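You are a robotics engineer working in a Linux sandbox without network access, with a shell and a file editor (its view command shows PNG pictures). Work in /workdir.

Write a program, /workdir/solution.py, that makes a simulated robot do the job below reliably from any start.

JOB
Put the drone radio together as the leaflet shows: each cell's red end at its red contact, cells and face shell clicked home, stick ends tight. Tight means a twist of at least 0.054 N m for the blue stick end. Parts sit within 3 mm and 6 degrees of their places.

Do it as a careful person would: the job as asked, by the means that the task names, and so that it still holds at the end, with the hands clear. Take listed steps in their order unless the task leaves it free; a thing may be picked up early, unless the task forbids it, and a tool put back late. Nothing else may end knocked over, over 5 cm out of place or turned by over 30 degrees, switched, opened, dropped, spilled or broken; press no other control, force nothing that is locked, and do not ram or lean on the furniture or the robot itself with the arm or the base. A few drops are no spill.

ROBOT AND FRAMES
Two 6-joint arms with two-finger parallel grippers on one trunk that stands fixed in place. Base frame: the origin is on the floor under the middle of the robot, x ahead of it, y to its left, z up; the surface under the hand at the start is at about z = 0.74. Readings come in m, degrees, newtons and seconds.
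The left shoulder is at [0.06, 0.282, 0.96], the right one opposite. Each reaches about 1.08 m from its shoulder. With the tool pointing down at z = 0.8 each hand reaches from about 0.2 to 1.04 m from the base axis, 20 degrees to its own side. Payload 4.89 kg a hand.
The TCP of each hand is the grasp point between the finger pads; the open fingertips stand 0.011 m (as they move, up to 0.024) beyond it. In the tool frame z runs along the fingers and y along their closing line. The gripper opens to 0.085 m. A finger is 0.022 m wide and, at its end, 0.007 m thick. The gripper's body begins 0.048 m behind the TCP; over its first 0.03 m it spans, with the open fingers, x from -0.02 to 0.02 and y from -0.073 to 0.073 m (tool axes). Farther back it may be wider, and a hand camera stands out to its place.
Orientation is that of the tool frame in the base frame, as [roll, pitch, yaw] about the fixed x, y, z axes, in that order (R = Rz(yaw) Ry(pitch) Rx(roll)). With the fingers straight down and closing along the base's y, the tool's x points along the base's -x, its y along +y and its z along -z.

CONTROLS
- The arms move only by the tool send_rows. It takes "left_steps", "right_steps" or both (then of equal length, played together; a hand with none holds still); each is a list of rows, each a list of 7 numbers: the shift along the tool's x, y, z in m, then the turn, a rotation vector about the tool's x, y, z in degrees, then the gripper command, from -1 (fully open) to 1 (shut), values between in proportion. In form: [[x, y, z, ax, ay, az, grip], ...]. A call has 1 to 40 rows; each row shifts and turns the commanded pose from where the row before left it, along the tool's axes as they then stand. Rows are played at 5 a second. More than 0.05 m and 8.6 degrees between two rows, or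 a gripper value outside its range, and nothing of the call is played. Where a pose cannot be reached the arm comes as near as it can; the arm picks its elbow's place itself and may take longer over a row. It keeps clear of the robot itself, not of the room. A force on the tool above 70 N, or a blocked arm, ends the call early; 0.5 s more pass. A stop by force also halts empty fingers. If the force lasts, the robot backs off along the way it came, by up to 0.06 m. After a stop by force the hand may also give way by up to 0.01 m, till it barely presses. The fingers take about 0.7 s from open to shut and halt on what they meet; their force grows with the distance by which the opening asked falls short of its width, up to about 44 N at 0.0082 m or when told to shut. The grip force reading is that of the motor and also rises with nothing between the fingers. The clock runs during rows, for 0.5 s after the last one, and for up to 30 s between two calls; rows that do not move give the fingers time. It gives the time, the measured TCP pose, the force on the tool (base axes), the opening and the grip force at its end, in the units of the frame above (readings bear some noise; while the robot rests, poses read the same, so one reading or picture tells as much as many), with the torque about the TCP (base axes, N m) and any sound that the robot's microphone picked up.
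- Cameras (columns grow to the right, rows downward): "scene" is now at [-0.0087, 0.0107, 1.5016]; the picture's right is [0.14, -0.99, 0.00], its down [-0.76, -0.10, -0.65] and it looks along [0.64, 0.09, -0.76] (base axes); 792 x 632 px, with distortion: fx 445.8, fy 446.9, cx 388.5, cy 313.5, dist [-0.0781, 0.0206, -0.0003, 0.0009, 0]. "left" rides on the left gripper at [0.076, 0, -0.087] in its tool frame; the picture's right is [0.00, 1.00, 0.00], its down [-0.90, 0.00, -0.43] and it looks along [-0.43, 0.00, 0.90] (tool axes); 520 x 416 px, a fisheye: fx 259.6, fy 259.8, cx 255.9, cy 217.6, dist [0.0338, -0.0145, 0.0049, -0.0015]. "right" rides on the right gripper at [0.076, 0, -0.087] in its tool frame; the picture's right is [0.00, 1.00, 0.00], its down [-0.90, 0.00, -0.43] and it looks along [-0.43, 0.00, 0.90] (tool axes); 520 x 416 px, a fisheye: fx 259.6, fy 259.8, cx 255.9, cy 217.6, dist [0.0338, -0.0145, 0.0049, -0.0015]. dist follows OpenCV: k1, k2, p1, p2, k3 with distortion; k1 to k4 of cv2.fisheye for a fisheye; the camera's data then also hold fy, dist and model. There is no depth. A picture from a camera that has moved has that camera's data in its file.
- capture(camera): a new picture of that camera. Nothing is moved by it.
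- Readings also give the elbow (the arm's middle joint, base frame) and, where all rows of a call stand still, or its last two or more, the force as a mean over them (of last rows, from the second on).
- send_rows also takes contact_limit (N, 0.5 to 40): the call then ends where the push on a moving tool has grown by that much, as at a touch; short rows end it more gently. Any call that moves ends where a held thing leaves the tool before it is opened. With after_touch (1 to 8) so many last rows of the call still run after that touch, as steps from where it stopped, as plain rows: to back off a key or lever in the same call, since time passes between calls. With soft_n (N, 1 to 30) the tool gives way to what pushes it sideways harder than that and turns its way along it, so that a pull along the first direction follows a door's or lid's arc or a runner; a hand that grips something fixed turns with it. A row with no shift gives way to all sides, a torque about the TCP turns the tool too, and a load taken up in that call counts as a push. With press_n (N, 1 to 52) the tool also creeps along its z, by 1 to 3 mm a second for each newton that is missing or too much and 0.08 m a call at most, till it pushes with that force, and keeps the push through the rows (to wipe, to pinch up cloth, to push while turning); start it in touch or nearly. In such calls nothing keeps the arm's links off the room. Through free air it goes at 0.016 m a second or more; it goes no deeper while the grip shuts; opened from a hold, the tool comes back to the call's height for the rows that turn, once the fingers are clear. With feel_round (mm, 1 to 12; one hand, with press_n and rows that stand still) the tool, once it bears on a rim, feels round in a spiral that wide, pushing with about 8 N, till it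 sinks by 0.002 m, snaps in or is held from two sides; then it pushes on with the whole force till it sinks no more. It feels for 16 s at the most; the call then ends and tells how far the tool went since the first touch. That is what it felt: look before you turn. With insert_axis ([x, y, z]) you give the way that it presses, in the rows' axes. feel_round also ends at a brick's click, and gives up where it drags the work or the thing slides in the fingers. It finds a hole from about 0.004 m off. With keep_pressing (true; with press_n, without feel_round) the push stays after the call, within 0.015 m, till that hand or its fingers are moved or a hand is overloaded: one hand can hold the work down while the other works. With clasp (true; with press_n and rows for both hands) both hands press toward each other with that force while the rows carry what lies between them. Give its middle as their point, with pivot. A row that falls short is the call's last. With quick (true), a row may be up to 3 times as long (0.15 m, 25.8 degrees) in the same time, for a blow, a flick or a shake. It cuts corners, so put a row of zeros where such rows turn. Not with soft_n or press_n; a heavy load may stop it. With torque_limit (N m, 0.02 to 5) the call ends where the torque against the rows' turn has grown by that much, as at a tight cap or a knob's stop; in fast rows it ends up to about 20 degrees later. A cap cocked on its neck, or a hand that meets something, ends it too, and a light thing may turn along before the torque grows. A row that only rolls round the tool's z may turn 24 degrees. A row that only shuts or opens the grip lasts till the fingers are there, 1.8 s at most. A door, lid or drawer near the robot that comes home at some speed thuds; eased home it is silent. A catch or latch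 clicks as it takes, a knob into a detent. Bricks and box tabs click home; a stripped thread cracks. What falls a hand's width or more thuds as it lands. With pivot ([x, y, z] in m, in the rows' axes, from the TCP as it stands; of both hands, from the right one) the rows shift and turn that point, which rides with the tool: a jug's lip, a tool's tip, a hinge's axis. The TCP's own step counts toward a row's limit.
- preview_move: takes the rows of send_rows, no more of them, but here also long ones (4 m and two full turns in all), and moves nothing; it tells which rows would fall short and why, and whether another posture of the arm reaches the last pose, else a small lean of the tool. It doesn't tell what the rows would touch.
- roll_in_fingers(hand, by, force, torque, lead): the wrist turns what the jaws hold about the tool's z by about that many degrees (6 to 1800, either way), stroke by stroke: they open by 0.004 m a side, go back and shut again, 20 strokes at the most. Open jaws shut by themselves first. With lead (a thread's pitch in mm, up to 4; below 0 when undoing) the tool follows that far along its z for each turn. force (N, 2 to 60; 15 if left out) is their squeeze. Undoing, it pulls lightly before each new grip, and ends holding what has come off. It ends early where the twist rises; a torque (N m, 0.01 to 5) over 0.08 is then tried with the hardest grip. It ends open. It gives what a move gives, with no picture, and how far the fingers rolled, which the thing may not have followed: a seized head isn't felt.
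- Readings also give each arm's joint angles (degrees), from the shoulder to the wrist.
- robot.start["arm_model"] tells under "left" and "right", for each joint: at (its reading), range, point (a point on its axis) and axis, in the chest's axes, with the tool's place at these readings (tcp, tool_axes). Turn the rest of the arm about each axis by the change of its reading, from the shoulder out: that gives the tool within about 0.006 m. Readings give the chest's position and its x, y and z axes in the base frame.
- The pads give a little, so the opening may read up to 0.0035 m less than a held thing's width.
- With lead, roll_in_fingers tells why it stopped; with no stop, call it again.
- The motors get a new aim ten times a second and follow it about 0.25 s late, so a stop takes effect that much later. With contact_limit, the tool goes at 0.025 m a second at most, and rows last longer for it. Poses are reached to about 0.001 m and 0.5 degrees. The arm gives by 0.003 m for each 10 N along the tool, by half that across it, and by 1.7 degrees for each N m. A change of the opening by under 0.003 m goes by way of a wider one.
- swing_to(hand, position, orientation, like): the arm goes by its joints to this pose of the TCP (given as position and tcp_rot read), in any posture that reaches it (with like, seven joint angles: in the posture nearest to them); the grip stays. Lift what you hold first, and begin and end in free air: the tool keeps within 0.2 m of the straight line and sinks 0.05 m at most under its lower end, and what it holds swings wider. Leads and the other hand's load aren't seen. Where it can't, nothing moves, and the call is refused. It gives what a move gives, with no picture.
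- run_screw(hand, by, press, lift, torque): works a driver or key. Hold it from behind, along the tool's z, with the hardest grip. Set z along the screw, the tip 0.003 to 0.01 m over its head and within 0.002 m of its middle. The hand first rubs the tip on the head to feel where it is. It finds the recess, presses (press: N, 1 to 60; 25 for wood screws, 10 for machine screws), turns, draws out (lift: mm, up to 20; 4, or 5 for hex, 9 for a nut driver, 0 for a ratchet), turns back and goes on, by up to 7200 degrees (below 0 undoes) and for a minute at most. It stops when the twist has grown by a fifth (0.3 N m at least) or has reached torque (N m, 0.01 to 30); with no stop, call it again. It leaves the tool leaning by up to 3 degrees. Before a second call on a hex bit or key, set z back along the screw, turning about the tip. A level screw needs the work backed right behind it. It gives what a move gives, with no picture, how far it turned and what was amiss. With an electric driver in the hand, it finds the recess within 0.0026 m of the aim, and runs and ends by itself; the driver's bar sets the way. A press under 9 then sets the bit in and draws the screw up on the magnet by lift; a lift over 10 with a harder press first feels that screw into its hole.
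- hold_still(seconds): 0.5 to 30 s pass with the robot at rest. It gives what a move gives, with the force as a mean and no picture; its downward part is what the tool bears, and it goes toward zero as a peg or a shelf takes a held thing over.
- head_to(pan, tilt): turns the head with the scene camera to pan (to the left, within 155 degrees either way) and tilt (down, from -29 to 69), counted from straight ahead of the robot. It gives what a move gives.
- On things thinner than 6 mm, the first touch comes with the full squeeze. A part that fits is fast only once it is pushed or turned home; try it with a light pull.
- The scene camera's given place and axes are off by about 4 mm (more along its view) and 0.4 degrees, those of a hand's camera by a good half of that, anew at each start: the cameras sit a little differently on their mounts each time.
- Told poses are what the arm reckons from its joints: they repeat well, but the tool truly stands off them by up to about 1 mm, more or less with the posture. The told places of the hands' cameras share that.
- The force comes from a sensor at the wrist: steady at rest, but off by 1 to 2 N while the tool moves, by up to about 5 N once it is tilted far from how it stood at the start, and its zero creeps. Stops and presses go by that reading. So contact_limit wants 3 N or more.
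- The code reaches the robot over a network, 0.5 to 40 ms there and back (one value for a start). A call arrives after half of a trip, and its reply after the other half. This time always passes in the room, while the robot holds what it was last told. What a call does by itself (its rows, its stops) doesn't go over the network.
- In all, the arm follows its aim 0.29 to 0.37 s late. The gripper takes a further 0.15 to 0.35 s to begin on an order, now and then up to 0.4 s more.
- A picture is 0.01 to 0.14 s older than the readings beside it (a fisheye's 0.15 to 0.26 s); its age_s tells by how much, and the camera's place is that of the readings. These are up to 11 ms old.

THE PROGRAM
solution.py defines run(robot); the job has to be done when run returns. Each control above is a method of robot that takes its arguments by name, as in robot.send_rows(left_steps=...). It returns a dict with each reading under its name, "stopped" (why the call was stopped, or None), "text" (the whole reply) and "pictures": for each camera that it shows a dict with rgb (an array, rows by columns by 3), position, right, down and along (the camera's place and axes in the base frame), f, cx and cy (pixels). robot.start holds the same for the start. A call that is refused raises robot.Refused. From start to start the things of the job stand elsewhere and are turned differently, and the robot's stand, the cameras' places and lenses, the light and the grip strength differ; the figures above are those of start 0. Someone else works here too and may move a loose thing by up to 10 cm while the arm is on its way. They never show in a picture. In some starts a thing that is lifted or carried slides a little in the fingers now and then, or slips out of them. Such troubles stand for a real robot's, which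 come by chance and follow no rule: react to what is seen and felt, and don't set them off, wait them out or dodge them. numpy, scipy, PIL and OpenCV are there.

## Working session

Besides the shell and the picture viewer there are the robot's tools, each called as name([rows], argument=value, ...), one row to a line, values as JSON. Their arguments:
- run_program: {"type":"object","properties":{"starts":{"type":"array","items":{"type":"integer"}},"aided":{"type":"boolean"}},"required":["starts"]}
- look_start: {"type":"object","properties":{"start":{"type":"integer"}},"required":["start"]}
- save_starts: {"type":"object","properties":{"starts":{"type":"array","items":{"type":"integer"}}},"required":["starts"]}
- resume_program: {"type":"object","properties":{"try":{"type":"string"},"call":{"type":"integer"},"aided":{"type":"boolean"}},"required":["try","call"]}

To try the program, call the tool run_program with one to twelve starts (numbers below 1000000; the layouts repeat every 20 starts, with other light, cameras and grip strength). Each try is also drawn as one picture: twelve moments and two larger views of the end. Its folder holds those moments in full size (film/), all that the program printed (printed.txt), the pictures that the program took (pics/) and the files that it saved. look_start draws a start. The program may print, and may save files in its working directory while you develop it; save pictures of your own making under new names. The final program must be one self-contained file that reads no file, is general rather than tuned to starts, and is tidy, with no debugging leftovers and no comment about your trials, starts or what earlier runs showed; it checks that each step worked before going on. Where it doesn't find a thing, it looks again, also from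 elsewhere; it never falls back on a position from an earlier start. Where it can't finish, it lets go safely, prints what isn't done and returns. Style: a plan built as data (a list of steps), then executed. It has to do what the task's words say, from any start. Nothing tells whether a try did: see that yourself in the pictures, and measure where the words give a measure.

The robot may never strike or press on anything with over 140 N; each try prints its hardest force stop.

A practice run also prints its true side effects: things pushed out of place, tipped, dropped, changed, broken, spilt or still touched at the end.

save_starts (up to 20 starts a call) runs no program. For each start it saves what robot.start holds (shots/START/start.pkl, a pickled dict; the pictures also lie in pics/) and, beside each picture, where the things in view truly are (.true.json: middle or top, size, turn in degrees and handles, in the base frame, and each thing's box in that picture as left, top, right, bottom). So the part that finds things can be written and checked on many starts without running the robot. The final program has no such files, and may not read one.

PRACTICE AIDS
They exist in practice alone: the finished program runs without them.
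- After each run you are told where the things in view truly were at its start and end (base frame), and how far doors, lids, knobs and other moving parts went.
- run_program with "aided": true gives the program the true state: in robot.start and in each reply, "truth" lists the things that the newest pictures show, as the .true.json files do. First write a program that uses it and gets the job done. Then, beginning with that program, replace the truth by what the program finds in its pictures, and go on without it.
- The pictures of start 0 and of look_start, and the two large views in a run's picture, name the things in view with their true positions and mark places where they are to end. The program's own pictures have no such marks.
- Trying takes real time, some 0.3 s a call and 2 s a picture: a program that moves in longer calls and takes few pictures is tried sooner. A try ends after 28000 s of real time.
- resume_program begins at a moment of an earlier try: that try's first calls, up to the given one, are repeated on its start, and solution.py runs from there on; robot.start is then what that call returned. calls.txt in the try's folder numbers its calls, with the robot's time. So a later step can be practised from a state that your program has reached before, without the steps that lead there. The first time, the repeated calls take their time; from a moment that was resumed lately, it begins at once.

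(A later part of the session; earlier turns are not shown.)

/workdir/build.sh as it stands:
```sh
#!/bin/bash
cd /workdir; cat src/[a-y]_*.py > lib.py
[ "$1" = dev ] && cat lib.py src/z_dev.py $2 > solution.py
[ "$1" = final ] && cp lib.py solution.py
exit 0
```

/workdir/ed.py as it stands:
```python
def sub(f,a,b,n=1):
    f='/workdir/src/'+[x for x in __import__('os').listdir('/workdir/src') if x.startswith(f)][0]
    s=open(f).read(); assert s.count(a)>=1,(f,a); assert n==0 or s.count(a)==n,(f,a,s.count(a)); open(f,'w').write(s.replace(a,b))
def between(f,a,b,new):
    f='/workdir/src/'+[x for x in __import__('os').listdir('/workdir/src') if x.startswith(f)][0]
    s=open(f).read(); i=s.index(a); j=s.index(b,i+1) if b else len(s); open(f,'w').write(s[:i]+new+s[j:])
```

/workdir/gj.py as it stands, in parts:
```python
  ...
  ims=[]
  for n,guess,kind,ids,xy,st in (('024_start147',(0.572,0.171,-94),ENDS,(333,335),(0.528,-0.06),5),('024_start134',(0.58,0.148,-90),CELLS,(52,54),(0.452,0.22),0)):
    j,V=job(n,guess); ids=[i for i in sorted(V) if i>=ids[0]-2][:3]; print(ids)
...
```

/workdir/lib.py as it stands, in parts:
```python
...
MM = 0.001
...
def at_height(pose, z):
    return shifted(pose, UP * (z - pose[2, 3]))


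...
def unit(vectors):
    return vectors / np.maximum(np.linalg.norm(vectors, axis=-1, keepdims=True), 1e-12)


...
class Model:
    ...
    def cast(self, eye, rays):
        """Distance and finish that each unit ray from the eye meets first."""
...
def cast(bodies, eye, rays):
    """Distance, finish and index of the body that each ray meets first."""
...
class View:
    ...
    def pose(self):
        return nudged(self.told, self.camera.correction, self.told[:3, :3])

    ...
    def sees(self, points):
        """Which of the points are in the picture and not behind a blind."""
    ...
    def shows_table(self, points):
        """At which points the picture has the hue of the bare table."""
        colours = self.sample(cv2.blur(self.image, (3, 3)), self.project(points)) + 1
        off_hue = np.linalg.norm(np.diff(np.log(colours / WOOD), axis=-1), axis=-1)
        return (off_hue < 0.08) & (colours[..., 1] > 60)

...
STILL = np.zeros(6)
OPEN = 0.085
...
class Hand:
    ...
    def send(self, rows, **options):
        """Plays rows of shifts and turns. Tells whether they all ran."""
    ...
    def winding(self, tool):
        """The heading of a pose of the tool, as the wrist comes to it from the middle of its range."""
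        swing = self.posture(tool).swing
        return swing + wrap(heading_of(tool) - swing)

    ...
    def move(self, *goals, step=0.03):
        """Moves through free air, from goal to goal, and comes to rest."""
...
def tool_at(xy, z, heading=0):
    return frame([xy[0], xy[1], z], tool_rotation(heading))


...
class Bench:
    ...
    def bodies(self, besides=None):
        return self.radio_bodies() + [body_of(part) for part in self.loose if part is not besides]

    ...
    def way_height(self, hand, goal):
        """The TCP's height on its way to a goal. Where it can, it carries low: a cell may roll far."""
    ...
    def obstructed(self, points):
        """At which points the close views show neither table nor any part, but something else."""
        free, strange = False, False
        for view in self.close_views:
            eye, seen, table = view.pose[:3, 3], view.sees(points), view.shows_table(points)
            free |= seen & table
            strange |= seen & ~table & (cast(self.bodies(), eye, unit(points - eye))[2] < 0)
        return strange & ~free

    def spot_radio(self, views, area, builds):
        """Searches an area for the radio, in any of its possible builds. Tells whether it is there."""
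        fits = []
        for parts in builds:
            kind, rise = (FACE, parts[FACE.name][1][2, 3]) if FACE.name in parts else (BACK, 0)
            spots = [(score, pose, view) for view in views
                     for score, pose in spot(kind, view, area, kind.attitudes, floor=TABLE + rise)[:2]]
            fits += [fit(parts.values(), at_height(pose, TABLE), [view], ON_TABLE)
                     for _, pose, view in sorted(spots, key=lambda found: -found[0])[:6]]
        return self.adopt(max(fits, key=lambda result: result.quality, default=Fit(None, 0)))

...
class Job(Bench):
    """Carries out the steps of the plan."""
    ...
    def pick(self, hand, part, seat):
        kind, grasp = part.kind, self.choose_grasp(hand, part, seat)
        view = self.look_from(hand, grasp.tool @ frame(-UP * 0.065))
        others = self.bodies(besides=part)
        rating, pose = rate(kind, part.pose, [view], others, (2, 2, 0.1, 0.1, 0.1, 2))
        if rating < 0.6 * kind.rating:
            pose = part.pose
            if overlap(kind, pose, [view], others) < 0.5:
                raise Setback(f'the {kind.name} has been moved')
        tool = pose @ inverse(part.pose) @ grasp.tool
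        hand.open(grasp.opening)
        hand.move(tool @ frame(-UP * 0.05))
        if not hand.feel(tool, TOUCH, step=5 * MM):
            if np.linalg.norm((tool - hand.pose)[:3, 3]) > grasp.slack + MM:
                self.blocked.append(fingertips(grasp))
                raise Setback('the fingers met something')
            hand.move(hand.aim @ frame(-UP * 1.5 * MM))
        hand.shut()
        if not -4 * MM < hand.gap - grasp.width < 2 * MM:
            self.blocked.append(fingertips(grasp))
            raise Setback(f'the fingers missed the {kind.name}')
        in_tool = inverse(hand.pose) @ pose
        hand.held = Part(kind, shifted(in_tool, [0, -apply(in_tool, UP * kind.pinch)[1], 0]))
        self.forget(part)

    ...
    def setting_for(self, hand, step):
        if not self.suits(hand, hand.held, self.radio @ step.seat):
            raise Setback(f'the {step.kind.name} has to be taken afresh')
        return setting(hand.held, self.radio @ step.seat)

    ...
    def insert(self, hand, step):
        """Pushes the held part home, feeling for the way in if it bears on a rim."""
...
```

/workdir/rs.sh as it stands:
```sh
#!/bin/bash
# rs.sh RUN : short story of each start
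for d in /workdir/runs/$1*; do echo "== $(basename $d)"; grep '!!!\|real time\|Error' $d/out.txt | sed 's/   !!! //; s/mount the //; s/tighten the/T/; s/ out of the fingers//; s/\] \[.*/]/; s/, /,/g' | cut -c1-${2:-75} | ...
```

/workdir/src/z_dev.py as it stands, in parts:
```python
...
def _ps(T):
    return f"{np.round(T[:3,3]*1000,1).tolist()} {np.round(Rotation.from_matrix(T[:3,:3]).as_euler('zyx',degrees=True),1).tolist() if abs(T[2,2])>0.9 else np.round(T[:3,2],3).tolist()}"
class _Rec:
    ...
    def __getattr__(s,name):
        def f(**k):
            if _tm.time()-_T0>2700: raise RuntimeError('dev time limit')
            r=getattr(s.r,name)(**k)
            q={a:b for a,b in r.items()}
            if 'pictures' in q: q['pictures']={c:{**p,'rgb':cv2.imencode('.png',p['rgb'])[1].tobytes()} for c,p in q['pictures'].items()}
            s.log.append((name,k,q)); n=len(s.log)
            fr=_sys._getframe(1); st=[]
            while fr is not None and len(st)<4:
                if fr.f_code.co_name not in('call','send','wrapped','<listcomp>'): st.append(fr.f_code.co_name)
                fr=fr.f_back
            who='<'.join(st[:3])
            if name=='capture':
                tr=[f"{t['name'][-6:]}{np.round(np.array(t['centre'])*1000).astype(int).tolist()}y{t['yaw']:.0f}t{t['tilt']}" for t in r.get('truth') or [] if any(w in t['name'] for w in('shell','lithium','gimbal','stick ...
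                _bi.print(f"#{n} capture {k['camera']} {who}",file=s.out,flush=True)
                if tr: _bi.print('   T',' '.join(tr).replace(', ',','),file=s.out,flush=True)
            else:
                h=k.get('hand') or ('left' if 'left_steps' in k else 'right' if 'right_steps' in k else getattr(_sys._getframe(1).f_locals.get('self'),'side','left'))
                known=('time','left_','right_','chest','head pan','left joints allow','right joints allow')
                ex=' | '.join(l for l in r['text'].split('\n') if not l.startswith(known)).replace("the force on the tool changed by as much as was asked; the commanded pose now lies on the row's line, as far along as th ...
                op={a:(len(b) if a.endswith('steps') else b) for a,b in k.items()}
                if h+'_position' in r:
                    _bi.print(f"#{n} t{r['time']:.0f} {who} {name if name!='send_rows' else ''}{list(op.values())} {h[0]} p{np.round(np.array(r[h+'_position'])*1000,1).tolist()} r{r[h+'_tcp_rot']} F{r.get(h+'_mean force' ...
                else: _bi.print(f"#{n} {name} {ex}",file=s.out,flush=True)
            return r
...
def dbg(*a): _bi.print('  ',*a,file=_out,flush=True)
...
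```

View /workdir/v/a.png

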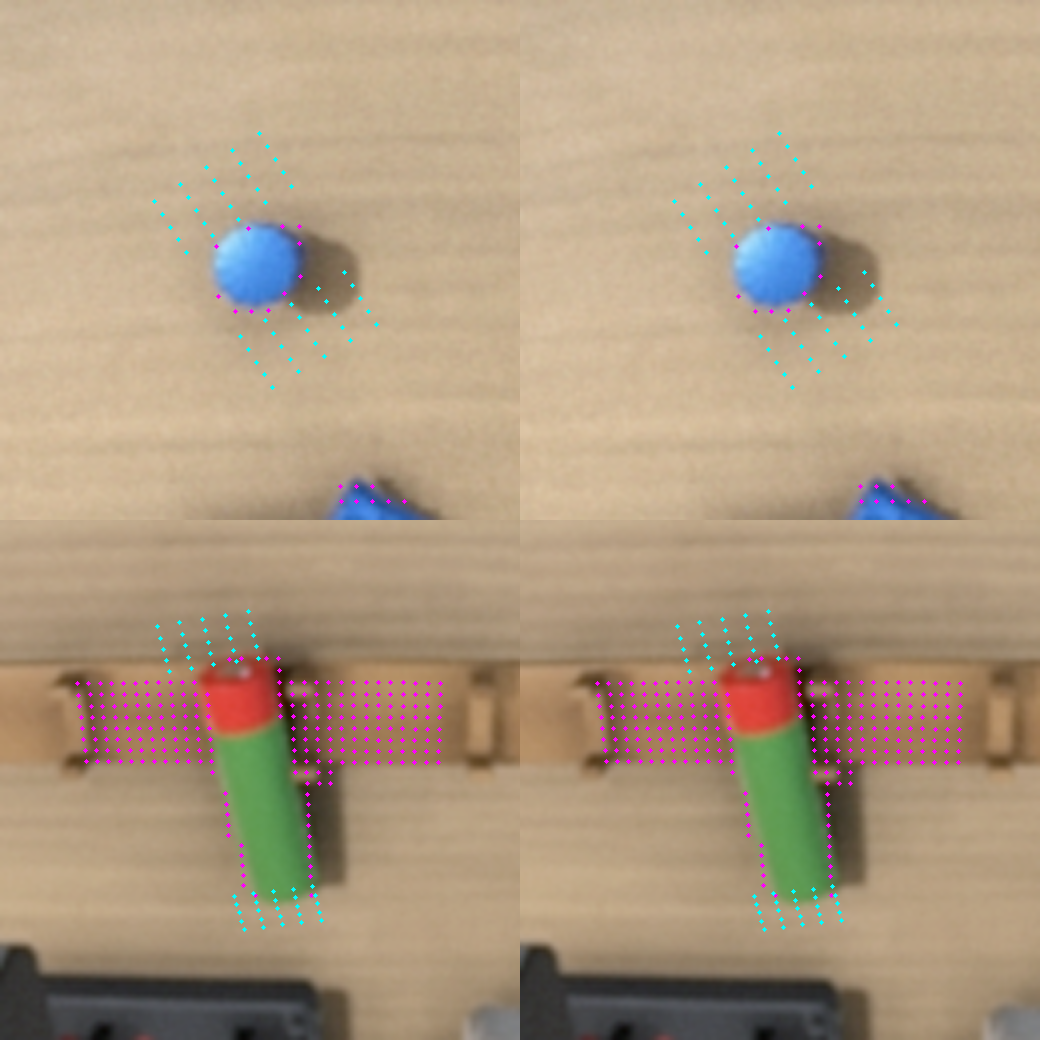

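```bash
cd /workdir && cat > /tmp/e.py <<'E'
import sys; sys.path.insert(0,'/workdir')
from ed import *
between('f_',"        free, strange = False, False","    def spot_radio(","""        points = (points + np.array([[[x, y, 0]] for x in (-MM, MM) for y in (-MM, MM)])).reshape(-1, 3)
        free, strange = False, False
        for view in self.close_views:
            eye, seen, table = view.pose[:3, 3], view.sees(points), view.shows_table(points)
            free |= seen & table
            strange |= seen & ~table & (cast(self.bodies(), eye, unit(points - eye))[2] < 0)
        return (strange & ~free).reshape(4, -1).all(axis=0)

""")
sub('g_',"others) < 0.5:","others) < 0.35:")
E
python /tmp/e.py && ./build.sh && sed -i 's/(0.528,-0.06),5)/(0.55,-0.03),5)/' gj.py && python gj.py 2>&1 | head -14
cat > x_inject.py <<'E'
_bring=Job.bring; _dropped={}; _rng=None
DROP_KINDS=('cell','gimbal','face shell','stick end')
def _bring2(self,hand,step):
    global _rng
    if _rng is None: _rng=np.random.default_rng(int(self.radio[0,3]*1e7))
    if step.name not in _dropped and step.kind.name in DROP_KINDS:
        tool=self.setting_for(hand,step); _dropped[step.name]=1
        h=self.way_height(hand,tool); hand.move(at_height(hand.aim,h))
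        f=_rng.uniform(0.05,1.0); a=hand.aim
        w0,w1=hand.winding(a),hand.winding(tool)
        hand.move(tool_at(a[:3,3]+f*(tool-a)[:3,3],h,w0+f*(w1-w0)))
        dbg('!!! DROP',step.name,round(f,2),_ps(hand.pose@hand.held.pose))
        g=float(1-2*(hand.gap+0.01)/OPEN)
        hand.robot.send_rows(**{hand.side+'_steps':[[0,0,0,0,0,0,g]]*3})
        hand.send([STILL]*5)
    _bring(self,hand,step)
Job.bring=_bring2
E
./build.sh dev x_inject.py
```

```text
[331, 333, 335]
0.872690659650876 [532.97 -51.21 747.94] [-179.76   89.64   59.77]
   grasp 22.3 [523.04 -68.07 768.05] [-180.     30.   -120.48] h60 [14.  26.   3.2]
0.18
   grasp 22.4 [527.33 -60.78 765.78] [179.64  -0.   149.52] h-30 [18.  30.   7.8]
0.0
   grasp 22.4 [527.33 -60.78 765.78] [179.64  -0.   149.52] h-30 [18.  30.   7.8]
0.0
[50, 52, 54]
0.8585119823127393 [452.35 220.18 752.46] [  13.08   82.26 -158.15]
   grasp 8.8 [453.69 220.38 764.  ] [-172.46   -0.     98.65] h-81 [65.  79.   2.7]
0.0
   grasp 8.8 [453.69 220.38 764.  ] [-172.46   -0.     98.65] h-81 [65.  79.   2.7]
0.0
```

```bash
cd /workdir && sed -i 's/_T0>2700/_T0>4500/' src/z_dev.py && ./build.sh dev x_inject.py
```

```text
(no output)
```

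run_program(starts=[136,137,138,139,150,154,155,167,141,142], aided=true)

```text
start 136: the program ran to its end; ended at 1215 s after 506 calls; force stops 0; side effects: none; picture: runs/025_start136/film.png
truly, at the start (base frame, m): radio back shell middle [0.674, 0.152, 0.751], turned 104.0 degrees; stick gimbal middle [0.464, -0.047, 0.762], turned -87.0 degrees; stick gimbal middle [0.65, -0.004, 0.762], turned -152.0 degrees; lithium cell middle [0.464, 0.161, 0.752], turned -180.0 degrees; lithium cell middle [0.55, -0.002, 0.749], turned -73.0 degrees; radio face shell middle [0.642, 0.399, 0.757], turned -65.0 degrees; blue stick end middle [0.689, -0.181, 0.749], turned 162.0 degrees; blue stick end middle [0.727, -0.048, 0.749], turned -63.0 degrees; yellow plug middle [0.625, -0.28, 0.746], turned -180.0 degrees; red plug middle [0.57, -0.222, 0.746], turned -180.0 degrees; cell rest middle [0.482, 0.11, 0.749], turned -91.0 degrees; blue plug middle [0.515, -0.267, 0.746], turned -180.0 degrees; radio leaflet middle [0.894, 0.182, 0.873], turned -89.0 degrees; green plug middle [0.46, -0.23, 0.746], turned -180.0 degrees; peg block middle [0.62, -0.085, 0.747], turned -90.0 degrees; wiring chart middle [0.94, -0.45, 0.923], turned -90.0 degrees
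truly, at the end (base frame, m): radio back shell middle [0.681, 0.202, 0.751], turned 104.0 degrees; stick gimbal middle [0.681, 0.153, 0.766], turned 12.0 degrees; stick gimbal middle [0.658, 0.246, 0.766], turned 103.0 degrees; radio face shell middle [0.691, 0.204, 0.771], turned 103.0 degrees; blue stick end middle [0.681, 0.153, 0.79], turned 158.0 degrees; blue stick end middle [0.658, 0.246, 0.79], turned -167.0 degrees; purple spacer middle [0.538, 0.561, 0.763], turned -90.0 degrees; brass thumb nut middle [0.538, 0.609, 0.753], turned -90.0 degrees; purple spacer middle [0.588, 0.561, 0.763], turned -90.0 degrees; brass thumb nut middle [0.588, 0.609, 0.753], turned -90.0 degrees; orange motor arm middle [0.533, 0.724, 0.757], turned -90.0 degrees; purple spacer middle [0.638, 0.561, 0.763], turned -90.0 degrees; brass thumb nut middle [0.638, 0.609, 0.753], turned -90.0 degrees; peg board middle [0.638, 0.585, 0.747], turned -90.0 degrees; silver motor arm middle [0.598, 0.724, 0.757], turned -90.0 degrees

start 137: the program ran to its end; ended at 972 s after 448 calls; force stops 0; side effects: rc pegs was pushed out of place; picture: runs/025_start137/film.png
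truly, at the start (base frame, m): radio back shell middle [0.63, 0.142, 0.751], turned -135.0 degrees; stick gimbal middle [0.746, -0.109, 0.762], turned 50.0 degrees; stick gimbal middle [0.526, -0.14, 0.762], turned 113.0 degrees; lithium cell middle [0.46, 0.281, 0.749], turned -129.0 degrees; lithium cell middle [0.472, 0.059, 0.757], turned -85.0 degrees; radio face shell middle [0.615, 0.34, 0.757], turned 4.0 degrees; blue stick end middle [0.607, -0.006, 0.749], turned 125.0 degrees; blue stick end middle [0.703, -0.018, 0.749], turned 143.0 degrees; red plug middle [0.57, -0.222, 0.746], turned 180.0 degrees; peg block middle [0.62, -0.085, 0.747], turned -90.0 degrees; cell rest middle [0.467, 0.111, 0.749], turned -85.0 degrees; yellow plug middle [0.625, -0.28, 0.746], turned 180.0 degrees; blue plug middle [0.515, -0.267, 0.746], turned 180.0 degrees; green plug middle [0.46, -0.23, 0.746], turned 180.0 degrees; radio leaflet middle [0.91, 0.187, 0.873], turned -96.0 degrees; purple spacer middle [0.538, 0.561, 0.763], turned -90.0 degrees
truly, at the end (base frame, m): radio back shell middle [0.518, -0.109, 0.759], turned 134.0 degrees; stick gimbal middle [0.746, -0.109, 0.762], turned 50.0 degrees; stick gimbal middle [0.503, -0.192, 0.762], turned 134.0 degrees; lithium cell middle [0.505, -0.067, 0.759], turned 134.0 degrees; lithium cell middle [0.519, -0.051, 0.761], turned 134.0 degrees; radio face shell middle [0.615, 0.34, 0.757], turned 4.0 degrees; blue stick end middle [0.454, -0.124, 0.749], turned 35.0 degrees; blue stick end middle [0.703, -0.018, 0.749], turned 143.0 degrees; purple spacer middle [0.538, 0.561, 0.763], turned -90.0 degrees; brass thumb nut middle [0.538, 0.609, 0.753], turned -90.0 degrees; purple spacer middle [0.588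, 0.561, 0.763], turned -90.0 degrees; brass thumb nut middle [0.588, 0.609, 0.753], turned -90.0 degrees; orange motor arm middle [0.533, 0.724, 0.757], turned -90.0 degrees; purple spacer middle [0.638, 0.561, 0.763], turned -90.0 degrees; brass thumb nut middle [0.638, 0.609, 0.753], turned -90.0 degrees; peg board middle [0.638, 0.585, 0.747], turned -90.0 degrees

start 138: the program ran to its end; ended at 1230 s after 552 calls; force stops 0; side effects: none; picture: runs/025_start138/film.png
truly, at the start (base frame, m): radio back shell middle [0.751, 0.069, 0.751], turned -91.0 degrees; stick gimbal middle [0.597, -0.121, 0.762], turned -118.0 degrees; stick gimbal middle [0.828, -0.1, 0.762], turned 6.0 degrees; lithium cell middle [0.578, 0.207, 0.749], turned 163.0 degrees; lithium cell middle [0.616, -0.016, 0.749], turned 109.0 degrees; radio face shell middle [0.684, 0.281, 0.757], turned -8.0 degrees; blue stick end middle [0.665, -0.089, 0.749], turned -134.0 degrees; blue stick end middle [0.728, -0.184, 0.749], turned 19.0 degrees; cell rest middle [0.552, 0.051, 0.749], turned -82.0 degrees; green plug middle [0.56, -0.28, 0.746], turned 180.0 degrees; blue plug middle [0.615, -0.317, 0.746], turned 180.0 degrees; red plug middle [0.67, -0.272, 0.746], turned 180.0 degrees; peg block middle [0.72, -0.135, 0.747], turned -90.0 degrees; yellow plug middle [0.725, -0.33, 0.746], turned 180.0 degrees; purple spacer middle [0.638, 0.511, 0.763], turned -90.0 degrees; purple spacer middle [0.688, 0.511, 0.763], turned -90.0 degrees
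truly, at the end (base frame, m): radio back shell middle [0.743, 0.066, 0.751], turned -91.0 degrees; stick gimbal middle [0.756, 0.114, 0.766], turned 177.0 degrees; stick gimbal middle [0.754, 0.018, 0.766], turned -92.0 degrees; radio face shell middle [0.733, 0.066, 0.771], turned -92.0 degrees; blue stick end middle [0.754, 0.018, 0.79], turned -132.0 degrees; blue stick end middle [0.756, 0.114, 0.79], turned -64.0 degrees; purple spacer middle [0.638, 0.511, 0.763], turned -90.0 degrees; brass thumb nut middle [0.638, 0.559, 0.753], turned -90.0 degrees

start 139: the program ran to its end; ended at 1424 s after 643 calls; force stops 0; side effects: none; picture: runs/025_start139/film.png
truly, at the start (base frame, m): radio back shell middle [0.622, 0.12, 0.751], turned -83.0 degrees; stick gimbal middle [0.426, 0.009, 0.762], turned -49.0 degrees; stick gimbal middle [0.54, -0.149, 0.762], turned 156.0 degrees; lithium cell middle [0.449, 0.301, 0.751], turned 30.0 degrees; lithium cell middle [0.467, 0.189, 0.757], turned -64.0 degrees; radio face shell middle [0.599, 0.334, 0.757], turned -90.0 degrees; blue stick end middle [0.406, -0.097, 0.749], turned -109.0 degrees; blue stick end middle [0.709, -0.145, 0.749], turned -5.0 degrees; cell rest middle [0.444, 0.235, 0.749], turned -64.0 degrees; red plug middle [0.52, -0.222, 0.746], turned 180.0 degrees; peg block middle [0.57, -0.085, 0.747], turned -90.0 degrees; yellow plug middle [0.575, -0.28, 0.746], turned 180.0 degrees; blue plug middle [0.465, -0.267, 0.746], turned 180.0 degrees; green plug middle [0.41, -0.23, 0.746], turned 180.0 degrees; radio leaflet middle [0.83, 0.139, 0.873], turned -89.0 degrees; purple spacer middle [0.488, 0.561, 0.763], turned -90.0 degrees
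truly, at the end (base frame, m): radio back shell middle [0.619, 0.118, 0.751], turned -83.0 degrees; stick gimbal middle [0.637, 0.072, 0.766], turned 7.0 degrees; stick gimbal middle [0.625, 0.167, 0.766], turned 97.0 degrees; radio face shell middle [0.609, 0.117, 0.771], turned -83.0 degrees; blue stick end middle [0.406, -0.097, 0.749], turned -109.0 degrees; blue stick end middle [0.488, 0.098, 0.747], turned 140.0 degrees; purple spacer middle [0.488, 0.561, 0.763], turned -90.0 degrees; brass thumb nut middle [0.488, 0.609, 0.753], turned -90.0 degrees; purple spacer middle [0.538, 0.561, 0.763], turned -90.0 degrees; brass thumb nut middle [0.538, 0.609, 0.753], turned -90.0 degrees; orange motor arm middle [0.483, 0.724, 0.757], turned -90.0 degrees; purple spacer middle [0.588, 0.561, 0.763], turned -90.0 degrees; brass thumb nut middle [0.588, 0.609, 0.753], turned -90.0 degrees; peg board middle [0.588, 0.585, 0.747], turned -90.0 degrees; silver motor arm middle [0.548, 0.724, 0.757], turned -90.0 degrees; purple spacer middle [0.638, 0.561, 0.763], turned -90.0 degrees

start 150: the program ran to its end; ended at 2485 s after 695 calls; force stops 0; side effects: none; picture: runs/025_start150/film.png
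truly, at the start (base frame, m): radio back shell middle [0.667, 0.069, 0.751], turned -90.0 degrees; stick gimbal middle [0.676, -0.079, 0.762], turned -18.0 degrees; stick gimbal middle [0.429, 0.095, 0.762], turned -23.0 degrees; lithium cell middle [0.543, 0.073, 0.752], turned 18.0 degrees; lithium cell middle [0.441, -0.007, 0.749], turned -75.0 degrees; radio face shell middle [0.532, 0.278, 0.757], turned -151.0 degrees; blue stick end middle [0.51, -0.124, 0.749], turned 41.0 degrees; blue stick end middle [0.664, -0.239, 0.749], turned 149.0 degrees; red plug middle [0.57, -0.272, 0.746], turned 180.0 degrees; peg block middle [0.62, -0.135, 0.747], turned -90.0 degrees; green plug middle [0.46, -0.28, 0.746], turned 180.0 degrees; blue plug middle [0.515, -0.317, 0.746], turned 180.0 degrees; cell rest middle [0.51, 0.019, 0.749], turned -99.0 degrees; yellow plug middle [0.625, -0.33, 0.746], turned 180.0 degrees; purple spacer middle [0.588, 0.511, 0.763], turned -90.0 degrees; purple spacer middle [0.538, 0.511, 0.763], turned -90.0 degrees
truly, at the end (base frame, m): radio back shell middle [0.708, 0.158, 0.751], turned -88.0 degrees; stick gimbal middle [0.721, 0.11, 0.766], turned 2.0 degrees; stick gimbal middle [0.614, 0.188, 0.76], turned -168.0 degrees; lithium cell middle [0.666, 0.197, 0.757], turned -88.0 degrees; lithium cell middle [0.668, 0.117, 0.757], turned -88.0 degrees; radio face shell middle [0.532, 0.278, 0.757], turned -151.0 degrees; blue stick end middle [0.51, -0.124, 0.749], turned 41.0 degrees; blue stick end middle [0.664, -0.239, 0.749], turned 149.0 degrees; cell rest middle [0.51, 0.019, 0.749], turned -99.0 degrees; green plug middle [0.46, -0.28, 0.746], turned 180.0 degrees; peg block middle [0.62, -0.135, 0.747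], turned -90.0 degrees; red plug middle [0.57, -0.272, 0.746], turned 180.0 degrees; blue plug middle [0.515, -0.317, 0.746], turned 180.0 degrees; yellow plug middle [0.625, -0.33, 0.746], turned 180.0 degrees
CRASH ^^^^^^^^
  File "solution.py", line 852, in call
    reply = getattr(self.robot, control)(**arguments)
  File "solution.py", line 1550, in f
    if _tm.time()-_T0>4500: raise RuntimeError('dev time limit')
                            ^^^^^^^^^^^^^^^^^^^^^^^^^^^^^^^^^^^^
RuntimeError: dev time limit

start 154: the program ran to its end; ended at 1625 s after 631 calls; force stops 0; side effects: none; picture: runs/025_start154/film.png
truly, at the start (base frame, m): radio back shell middle [0.589, 0.148, 0.751], turned -90.0 degrees; stick gimbal middle [0.433, 0.018, 0.762], turned -57.0 degrees; stick gimbal middle [0.474, 0.359, 0.762], turned -109.0 degrees; lithium cell middle [0.468, 0.242, 0.752], turned 161.0 degrees; lithium cell middle [0.367, 0.102, 0.749], turned 77.0 degrees; radio face shell middle [0.597, 0.356, 0.757], turned -96.0 degrees; blue stick end middle [0.462, -0.054, 0.749], turned -144.0 degrees; blue stick end middle [0.658, -0.014, 0.749], turned 164.0 degrees; peg block middle [0.57, -0.035, 0.747], turned -90.0 degrees; red plug middle [0.52, -0.172, 0.746], turned 180.0 degrees; radio leaflet middle [0.784, 0.164, 0.873], turned -89.0 degrees; yellow plug middle [0.575, -0.23, 0.746], turned 180.0 degrees; purple spacer middle [0.638, 0.611, 0.763], turned -90.0 degrees; purple spacer middle [0.588, 0.611, 0.763], turned -90.0 degrees; purple spacer middle [0.538, 0.611, 0.763], turned -90.0 degrees; blue plug middle [0.465, -0.217, 0.746], turned 180.0 degrees
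truly, at the end (base frame, m): radio back shell middle [0.487, 0.085, 0.751], turned -108.0 degrees; stick gimbal middle [0.484, 0.036, 0.766], turned -109.0 degrees; stick gimbal middle [0.513, 0.127, 0.766], turned -109.0 degrees; radio face shell middle [0.477, 0.088, 0.771], turned -108.0 degrees; blue stick end middle [0.513, 0.127, 0.79], turned 82.0 degrees; blue stick end middle [0.484, 0.036, 0.79], turned 165.0 degrees; purple spacer middle [0.488, 0.611, 0.763], turned -90.0 degrees; purple spacer middle [0.538, 0.611, 0.763], turned -90.0 degrees; brass thumb nut middle [0.488, 0.659, 0.753], turned -90.0 degrees; brass thumb nut middle [0.538, 0.659, 0.753], turned -90.0 degrees; purple spacer middle [0.588, 0.611, 0.763], turned -90.0 degrees; orange motor arm middle [0.483, 0.774, 0.757], turned -90.0 degrees; brass thumb nut middle [0.588, 0.659, 0.753], turned -90.0 degrees; peg board middle [0.588, 0.635, 0.747], turned -90.0 degrees; purple spacer middle [0.638, 0.611, 0.763], turned -90.0 degrees; silver motor arm middle [0.548, 0.774, 0.757], turned -90.0 degrees

start 155: the program ran to its end; ended at 1293 s after 580 calls; force stops 0; side effects: none; picture: runs/025_start155/film.png
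truly, at the start (base frame, m): radio back shell middle [0.578, 0.048, 0.751], turned -96.0 degrees; stick gimbal middle [0.451, -0.117, 0.762], turned -179.0 degrees; stick gimbal middle [0.472, -0.193, 0.762], turned -151.0 degrees; lithium cell middle [0.417, 0.111, 0.751], turned -137.0 degrees; lithium cell middle [0.385, -0.011, 0.749], turned -132.0 degrees; radio face shell middle [0.547, 0.318, 0.757], turned -59.0 degrees; blue stick end middle [0.537, -0.125, 0.749], turned -45.0 degrees; blue stick end middle [0.642, -0.081, 0.759], turned -37.0 degrees; yellow plug middle [0.575, -0.33, 0.746], turned 180.0 degrees; red plug middle [0.52, -0.272, 0.746], turned 180.0 degrees; blue plug middle [0.465, -0.317, 0.746], turned 180.0 degrees; wiring chart middle [0.89, -0.5, 0.923], turned -90.0 degrees; cell rest middle [0.45, 0.079, 0.749], turned -88.0 degrees; green plug middle [0.41, -0.28, 0.746], turned 180.0 degrees; peg block middle [0.663, -0.097, 0.747], turned -104.0 degrees; radio leaflet middle [0.828, 0.138, 0.873], turned -93.0 degrees
truly, at the end (base frame, m): radio back shell middle [0.579, 0.046, 0.751], turned -97.0 degrees; stick gimbal middle [0.584, -0.003, 0.766], turned 172.0 degrees; stick gimbal middle [0.596, 0.092, 0.766], turned -98.0 degrees; radio face shell middle [0.568, 0.047, 0.771], turned -97.0 degrees; blue stick end middle [0.596, 0.092, 0.79], turned 72.0 degrees; blue stick end middle [0.584, -0.003, 0.79], turned -66.0 degrees; purple spacer middle [0.488, 0.511, 0.763], turned -90.0 degrees; brass thumb nut middle [0.488, 0.559, 0.753], turned -90.0 degrees; purple spacer middle [0.538, 0.511, 0.763], turned -90.0 degrees; brass thumb nut middle [0.538, 0.559, 0.753], turned -90.0 degrees; orange motor arm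 middle [0.483, 0.674, 0.757], turned -90.0 degrees; purple spacer middle [0.588, 0.511, 0.763], turned -90.0 degrees; brass thumb nut middle [0.588, 0.559, 0.753], turned -90.0 degrees; silver motor arm middle [0.548, 0.674, 0.757], turned -90.0 degrees; blue plug middle [0.465, -0.317, 0.746], turned 180.0 degrees; peg board middle [0.588, 0.535, 0.747], turned -90.0 degrees

start 167: the program ran to its end; ended at 1503 s after 638 calls; force stops 0; side effects: none; picture: runs/025_start167/film.png
truly, at the start (base frame, m): radio back shell middle [0.579, 0.168, 0.751], turned -94.0 degrees; stick gimbal middle [0.425, -0.01, 0.762], turned -31.0 degrees; stick gimbal middle [0.42, -0.157, 0.762], turned 13.0 degrees; lithium cell middle [0.423, 0.291, 0.749], turned -89.0 degrees; lithium cell middle [0.414, 0.066, 0.751], turned -177.0 degrees; radio face shell middle [0.599, 0.419, 0.757], turned 79.0 degrees; blue stick end middle [0.537, 0.051, 0.749], turned -145.0 degrees; blue stick end middle [0.538, -0.045, 0.749], turned 34.0 degrees; peg block middle [0.57, -0.085, 0.747], turned -90.0 degrees; red plug middle [0.52, -0.222, 0.746], turned 180.0 degrees; yellow plug middle [0.575, -0.28, 0.746], turned 180.0 degrees; blue plug middle [0.465, -0.267, 0.746], turned 180.0 degrees; green plug middle [0.41, -0.23, 0.746], turned 180.0 degrees; purple spacer middle [0.638, 0.561, 0.763], turned -90.0 degrees; purple spacer middle [0.588, 0.561, 0.763], turned -90.0 degrees; red antenna middle [0.688, 0.609, 0.777], turned -90.0 degrees
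truly, at the end (base frame, m): radio back shell middle [0.579, 0.168, 0.751], turned -95.0 degrees; stick gimbal middle [0.586, 0.12, 0.766], turned -6.0 degrees; stick gimbal middle [0.594, 0.215, 0.766], turned -96.0 degrees; radio face shell middle [0.568, 0.169, 0.771], turned -95.0 degrees; blue stick end middle [0.594, 0.215, 0.79], turned 161.0 degrees; blue stick end middle [0.586, 0.12, 0.79], turned 33.0 degrees; purple spacer middle [0.488, 0.561, 0.763], turned -90.0 degrees; brass thumb nut middle [0.488, 0.609, 0.753], turned -90.0 degrees; purple spacer middle [0.538, 0.561, 0.763], turned -90.0 degrees; brass thumb nut middle [0.538, 0.609, 0.753], turned -90.0 degrees; orange motor arm middle [0.483, 0.724, 0.757], turned -90.0 degrees; purple spacer middle [0.588, 0.561, 0.763], turned -90.0 degrees; brass thumb nut middle [0.588, 0.609, 0.753], turned -90.0 degrees; peg board middle [0.588, 0.585, 0.747], turned -90.0 degrees; silver motor arm middle [0.548, 0.724, 0.757], turned -90.0 degrees; purple spacer middle [0.638, 0.561, 0.763], turned -90.0 degrees

start 141: the program ran to its end; ended at 1243 s after 506 calls; force stops 0; side effects: none; picture: runs/025_start141/film.png
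truly, at the start (base frame, m): radio back shell middle [0.617, 0.103, 0.751], turned -93.0 degrees; stick gimbal middle [0.452, -0.012, 0.762], turned 36.0 degrees; stick gimbal middle [0.58, -0.025, 0.762], turned 177.0 degrees; lithium cell middle [0.419, 0.191, 0.749], turned 88.0 degrees; lithium cell middle [0.435, 0.073, 0.751], turned -170.0 degrees; radio face shell middle [0.59, 0.363, 0.757], turned 148.0 degrees; blue stick end middle [0.735, 0.158, 0.749], turned -25.0 degrees; blue stick end middle [0.689, -0.105, 0.749], turned 179.0 degrees; purple spacer middle [0.688, 0.561, 0.763], turned -90.0 degrees; purple spacer middle [0.638, 0.561, 0.763], turned -90.0 degrees; purple spacer middle [0.588, 0.561, 0.763], turned -90.0 degrees; red antenna middle [0.738, 0.609, 0.777], turned -90.0 degrees; purple spacer middle [0.538, 0.561, 0.763], turned -90.0 degrees; peg board middle [0.638, 0.585, 0.747], turned -90.0 degrees; brass thumb nut middle [0.688, 0.609, 0.753], turned -90.0 degrees; brass thumb nut middle [0.638, 0.609, 0.753], turned -90.0 degrees
truly, at the end (base frame, m): radio back shell middle [0.61, 0.1, 0.751], turned -92.0 degrees; stick gimbal middle [0.623, 0.148, 0.766], turned -3.0 degrees; stick gimbal middle [0.62, 0.052, 0.766], turned 178.0 degrees; radio face shell middle [0.6, 0.1, 0.771], turned -92.0 degrees; blue stick end middle [0.623, 0.148, 0.79], turned -147.0 degrees; blue stick end middle [0.62, 0.052, 0.79], turned -177.0 degrees; purple spacer middle [0.538, 0.561, 0.763], turned -90.0 degrees; brass thumb nut middle [0.538, 0.609, 0.753], turned -90.0 degrees; purple spacer middle [0.588, 0.561, 0.763], turned -90.0 degrees; brass thumb nut middle [0.588, 0.609, 0.753], turned -90.0 degrees; orange motor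 arm middle [0.533, 0.724, 0.757], turned -90.0 degrees; purple spacer middle [0.638, 0.561, 0.763], turned -90.0 degrees; brass thumb nut middle [0.638, 0.609, 0.753], turned -90.0 degrees; peg board middle [0.638, 0.585, 0.747], turned -90.0 degrees

start 142: the program ran to its end; ended at 1190 s after 501 calls; force stops 0; side effects: none; picture: runs/025_start142/film.png
truly, at the start (base frame, m): radio back shell middle [0.668, 0.097, 0.751], turned -104.0 degrees; stick gimbal middle [0.517, -0.169, 0.762], turned 140.0 degrees; stick gimbal middle [0.54, -0.022, 0.762], turned 74.0 degrees; lithium cell middle [0.495, 0.238, 0.751], turned 177.0 degrees; lithium cell middle [0.478, -0.013, 0.749], turned 87.0 degrees; radio face shell middle [0.631, 0.301, 0.757], turned -2.0 degrees; blue stick end middle [0.607, -0.213, 0.749], turned 62.0 degrees; blue stick end middle [0.782, -0.136, 0.749], turned 36.0 degrees; yellow plug middle [0.625, -0.28, 0.746], turned 180.0 degrees; red plug middle [0.57, -0.222, 0.746], turned 180.0 degrees; blue plug middle [0.515, -0.267, 0.746], turned 180.0 degrees; green plug middle [0.46, -0.23, 0.746], turned 180.0 degrees; peg block middle [0.62, -0.085, 0.747], turned -90.0 degrees; purple spacer middle [0.638, 0.561, 0.763], turned -90.0 degrees; purple spacer middle [0.588, 0.561, 0.763], turned -90.0 degrees; purple spacer middle [0.688, 0.561, 0.763], turned -90.0 degrees
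truly, at the end (base frame, m): radio back shell middle [0.711, 0.148, 0.751], turned -95.0 degrees; stick gimbal middle [0.726, 0.195, 0.766], turned -96.0 degrees; stick gimbal middle [0.719, 0.1, 0.766], turned 85.0 degrees; radio face shell middle [0.7, 0.149, 0.771], turned -95.0 degrees; blue stick end middle [0.726, 0.195, 0.79], turned 7.0 degrees; blue stick end middle [0.719, 0.1, 0.79], turned 6.0 degrees; purple spacer middle [0.538, 0.561, 0.763], turned -90.0 degrees; brass thumb nut middle [0.538, 0.609, 0.753], turned -90.0 degrees; purple spacer middle [0.588, 0.561, 0.763], turned -90.0 degrees; brass thumb nut middle [0.588, 0.609, 0.753], turned -90.0 degrees; orange motor arm middle [0.533, 0.724, 0.757], turned -90.0 degrees; purple spacer middle [0.638, 0.561, 0.763], turned -90.0 degrees; brass thumb nut middle [0.638, 0.609, 0.753], turned -90.0 degrees; peg board middle [0.638, 0.585, 0.747], turned -90.0 degrees
```

```bash
cd /workdir; ./rs.sh 025 60
```

```text
== 025_start136
first cell: the fingers met something|first cell: the cell has to be taken afresh|first cell: the cell slipped|second cell: the cell slipped|DROP first gimbal 0.5 [655.3,123.8,774.3]|first gimbal: the gimbal slipped|first gimbal: the gimbal has to be taken afresh|DROP second gimbal 0.47 [568.4,48.7,805.7]|second gimbal: the gimbal slipped|DROP face shell 0.45 [664.4,311.0,806.0]|face shell: the face shell slipped|DROP first stick end 0.17 [714.6,3.2,804.9]|first stick end: the stick end slipped|first stick end: the stick end has to be taken afresh|DROP second stick end 0.44 [686.6,-33.3,805.5]|second stick end: the stick end slipped|The radio is together.|real time 1399 cpu 198|
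== 025_start137
DROP first cell 0.55 [526.7,104.7,783.4]|first cell: the cell slipped|first cell: it is not home|first cell: the radio has been moved|first cell: the fingers missed the cell|3 first cell: the radio has been moved|13 first cell: the fingers met something|Not done: first cell,mount the second cell,mount the first g|real time 1402 cpu 279|
== 025_start138
DROP first cell 0.97 [706.8,28.9,783.9]|first cell: the cell slipped|second cell: the cell slipped|second cell: the cell has to be taken afresh|second cell: the cell slipped|second cell: the cell has to be taken afresh|DROP first gimbal 0.89 [768.1,6.8,774.4]|first gimbal: the gimbal has slid out of true|first gimbal: the gimbal slipped|DROP second gimbal 0.08 [609.0,-102.1,805.0]|second gimbal: the gimbal slipped|DROP face shell 0.09 [688.7,261.7,805.8]|2 face shell: the face shell slipped|DROP first stick end 0.24 [685.6,-62.3,805.2]|first stick end: the stick end slipped|DROP second stick end 0.19 [732.5,-128.4,806.3]|second stick end: the stick end slipped|2 second stick end: the stick end has to be taken afresh|The radio is together.|real time 1203 cpu 119|
== 025_start139
DROP first cell 1.0 [586.1,75.4,783.8]|first cell: the cell slipped|DROP second cell 0.9 [562.2,168.1,783.0]|second cell: the cell slipped|DROP first gimbal 0.53 [538.9,42.7,773.8]|first gimbal: the gimbal slipped|DROP second gimbal 0.09 [547.8,-122.0,805.0]|second gimbal: the gimbal slipped|DROP face shell 0.34 [602.3,260.8,805.9]|face shell: the face shell slipped|DROP first stick end 0.61 [664.6,-12.4,806.0]|first stick end: the stick end slipped|19 first stick end: the stick end has to be taken afresh|Not done: first stick end,T first stick end,mount the second|real time 1501 cpu 201|
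== 025_start141
DROP first cell 0.74 [536.4,67.0,813.5]|2 first cell: the cell slipped|DROP second cell 0.12 [437.6,185.6,783.5]|second cell: the cell slipped|DROP first gimbal 0.72 [613.9,31.7,773.6]|first gimbal: the gimbal has slid out of true|first gimbal: the gimbal slipped|DROP second gimbal 0.92 [613.7,139.1,804.4]|second gimbal: the gimbal slipped|DROP face shell 0.48 [596.5,240.9,805.1]|face shell: the face shell slipped|DROP first stick end 0.66 [663.1,92.6,805.7]|first stick end: the stick end slipped|first stick end: the stick end has to be taken afresh|second stick end: the stick end has to be taken afresh|DROP second stick end 0.82 [626.9,166.5,805.3]|second stick end: the stick end slipped|second stick end: the stick end has to be taken afresh|The radio is together.|real time 1501 cpu 216|
== 025_start142
DROP first cell 0.45 [538.9,24.2,815.2]|first cell: the cell slipped|first cell: the cell has to be taken afresh|DROP second cell 0.38 [549.9,203.4,783.7]|second cell: the cell slipped|second cell: the fingers met something|DROP first gimbal 0.52 [606.1,16.2,774.6]|first gimbal: the gimbal slipped|DROP second gimbal 0.78 [679.9,117.8,804.6]|second gimbal: the gimbal slipped|second gimbal: the gimbal has to be taken afresh|DROP face shell 0.7 [677.6,197.1,805.3]|face shell: the face shell slipped|DROP first stick end 0.45 [753.4,-28.1,805.5]|first stick end: the stick end slipped|DROP second stick end 0.62 [678.6,42.7,804.7]|second stick end: the stick end slipped|The radio is together.|real time 1375 cpu 190|
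== 025_start150
first cell: the fingers met something|first cell: the cell has to be taken afresh|DROP first cell 0.62 [581.5,70.4,814.3]|first cell: the cell slipped|DROP second cell 0.24 [546.2,-99.4,783.8]|second cell: the cell slipped|DROP first gimbal 1.0 [720.6,109.6,774.3]|first gimbal: the gimbal slipped|DROP second gimbal 0.78 [654.6,182.1,805.3]|second gimbal: the gimbal slipped|18 second gimbal: the gimbal is not where it was|if _tm.time()-_T0>4500: raise RuntimeError('dev time lim|RuntimeError: dev time limit|real time 4500 cpu 2647|
== 025_start154
DROP first cell 0.37 [498.4,192.1,783.4]|first cell: the cell slipped|2 first cell: it is not home|DROP second cell 0.91 [531.0,180.5,783.6]|second cell: the cell slipped|second cell: the cell has to be taken afresh|DROP first gimbal 0.71 [550.7,74.2,774.3]|first gimbal: the gimbal has slid out of true|first gimbal: the left arm fell short|first gimbal: the gimbal slipped|3 first gimbal: the fingers met something|second gimbal: the gimbal is not where it was|DROP second gimbal 0.34 [486.4,281.4,805.0]|second gimbal: the gimbal slipped|DROP face shell 0.4 [547.9,248.4,806.6]|face shell: the face shell slipped|DROP first stick end 0.96 [481.3,32.4,805.3]|first stick end: the stick end slipped|first stick end: the stick end has to be taken afresh|second stick end: the stick end has to be taken afresh|DROP second stick end 0.22 [487.6,267.4,805.8]|second stick end: the stick end slipped|The radio is together.|real time 2037 cpu 484|
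== 025_start155
DROP first cell 0.62 [476.9,4.5,783.6]|first cell: the cell slipped|first cell: the cell has to be taken afresh|DROP second cell 0.98 [538.2,95.6,782.5]|second cell: the cell slipped|DROP first gimbal 0.17 [474.7,-97.4,804.7]|first gimbal: the gimbal slipped|DROP second gimbal 0.3 [508.1,-107.2,805.1]|second gimbal: the gimbal slipped|DROP face shell 0.44 [556.5,200.0,806.1]|2 face shell: the face shell slipped|DROP first stick end 0.83 [595.1,-15.0,805.5]|first stick end: the stick end slipped|2 first stick end: the stick end has to be taken afresh|2 second stick end: the stick end has to be taken afresh|DROP second stick end 0.79 [584.1,113.0,804.1]|second stick end: the stick end slipped|second stick end: the stick end has to be taken afresh|The radio is together.|real time 1469 cpu 193|
== 025_start167
DROP first cell 0.38 [459.6,90.3,814.6]|first cell: the cell slipped|first cell: the cell has to be taken afresh|first cell: the cell has been moved|DROP second cell 0.23 [450.1,273.2,783.2]|second cell: the cell slipped|DROP first gimbal 0.28 [471.0,25.8,774.3]|first gimbal: the gimbal slipped|DROP second gimbal 0.48 [503.8,21.9,803.9]|second gimbal: the gimbal slipped|second gimbal: it is not home|second gimbal: the gimbal has to be taken afresh|DROP face shell 0.57 [581.0,276.4,806.3]|face shell: the face shell slipped|DROP first stick end 0.4 [556.3,78.7,804.8]|first stick end: the stick end slipped|first stick end: the stick end has to be taken afresh|3 second stick end: the stick end has to be taken afresh|DROP second stick end 0.27 [484.4,247.4,805.7]|second stick end: the stick end slipped|second stick end: the fingers met something|2 second stick end: the stick end has to be taken afresh|The radio is together.|real time 1675 cpu 273|
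```

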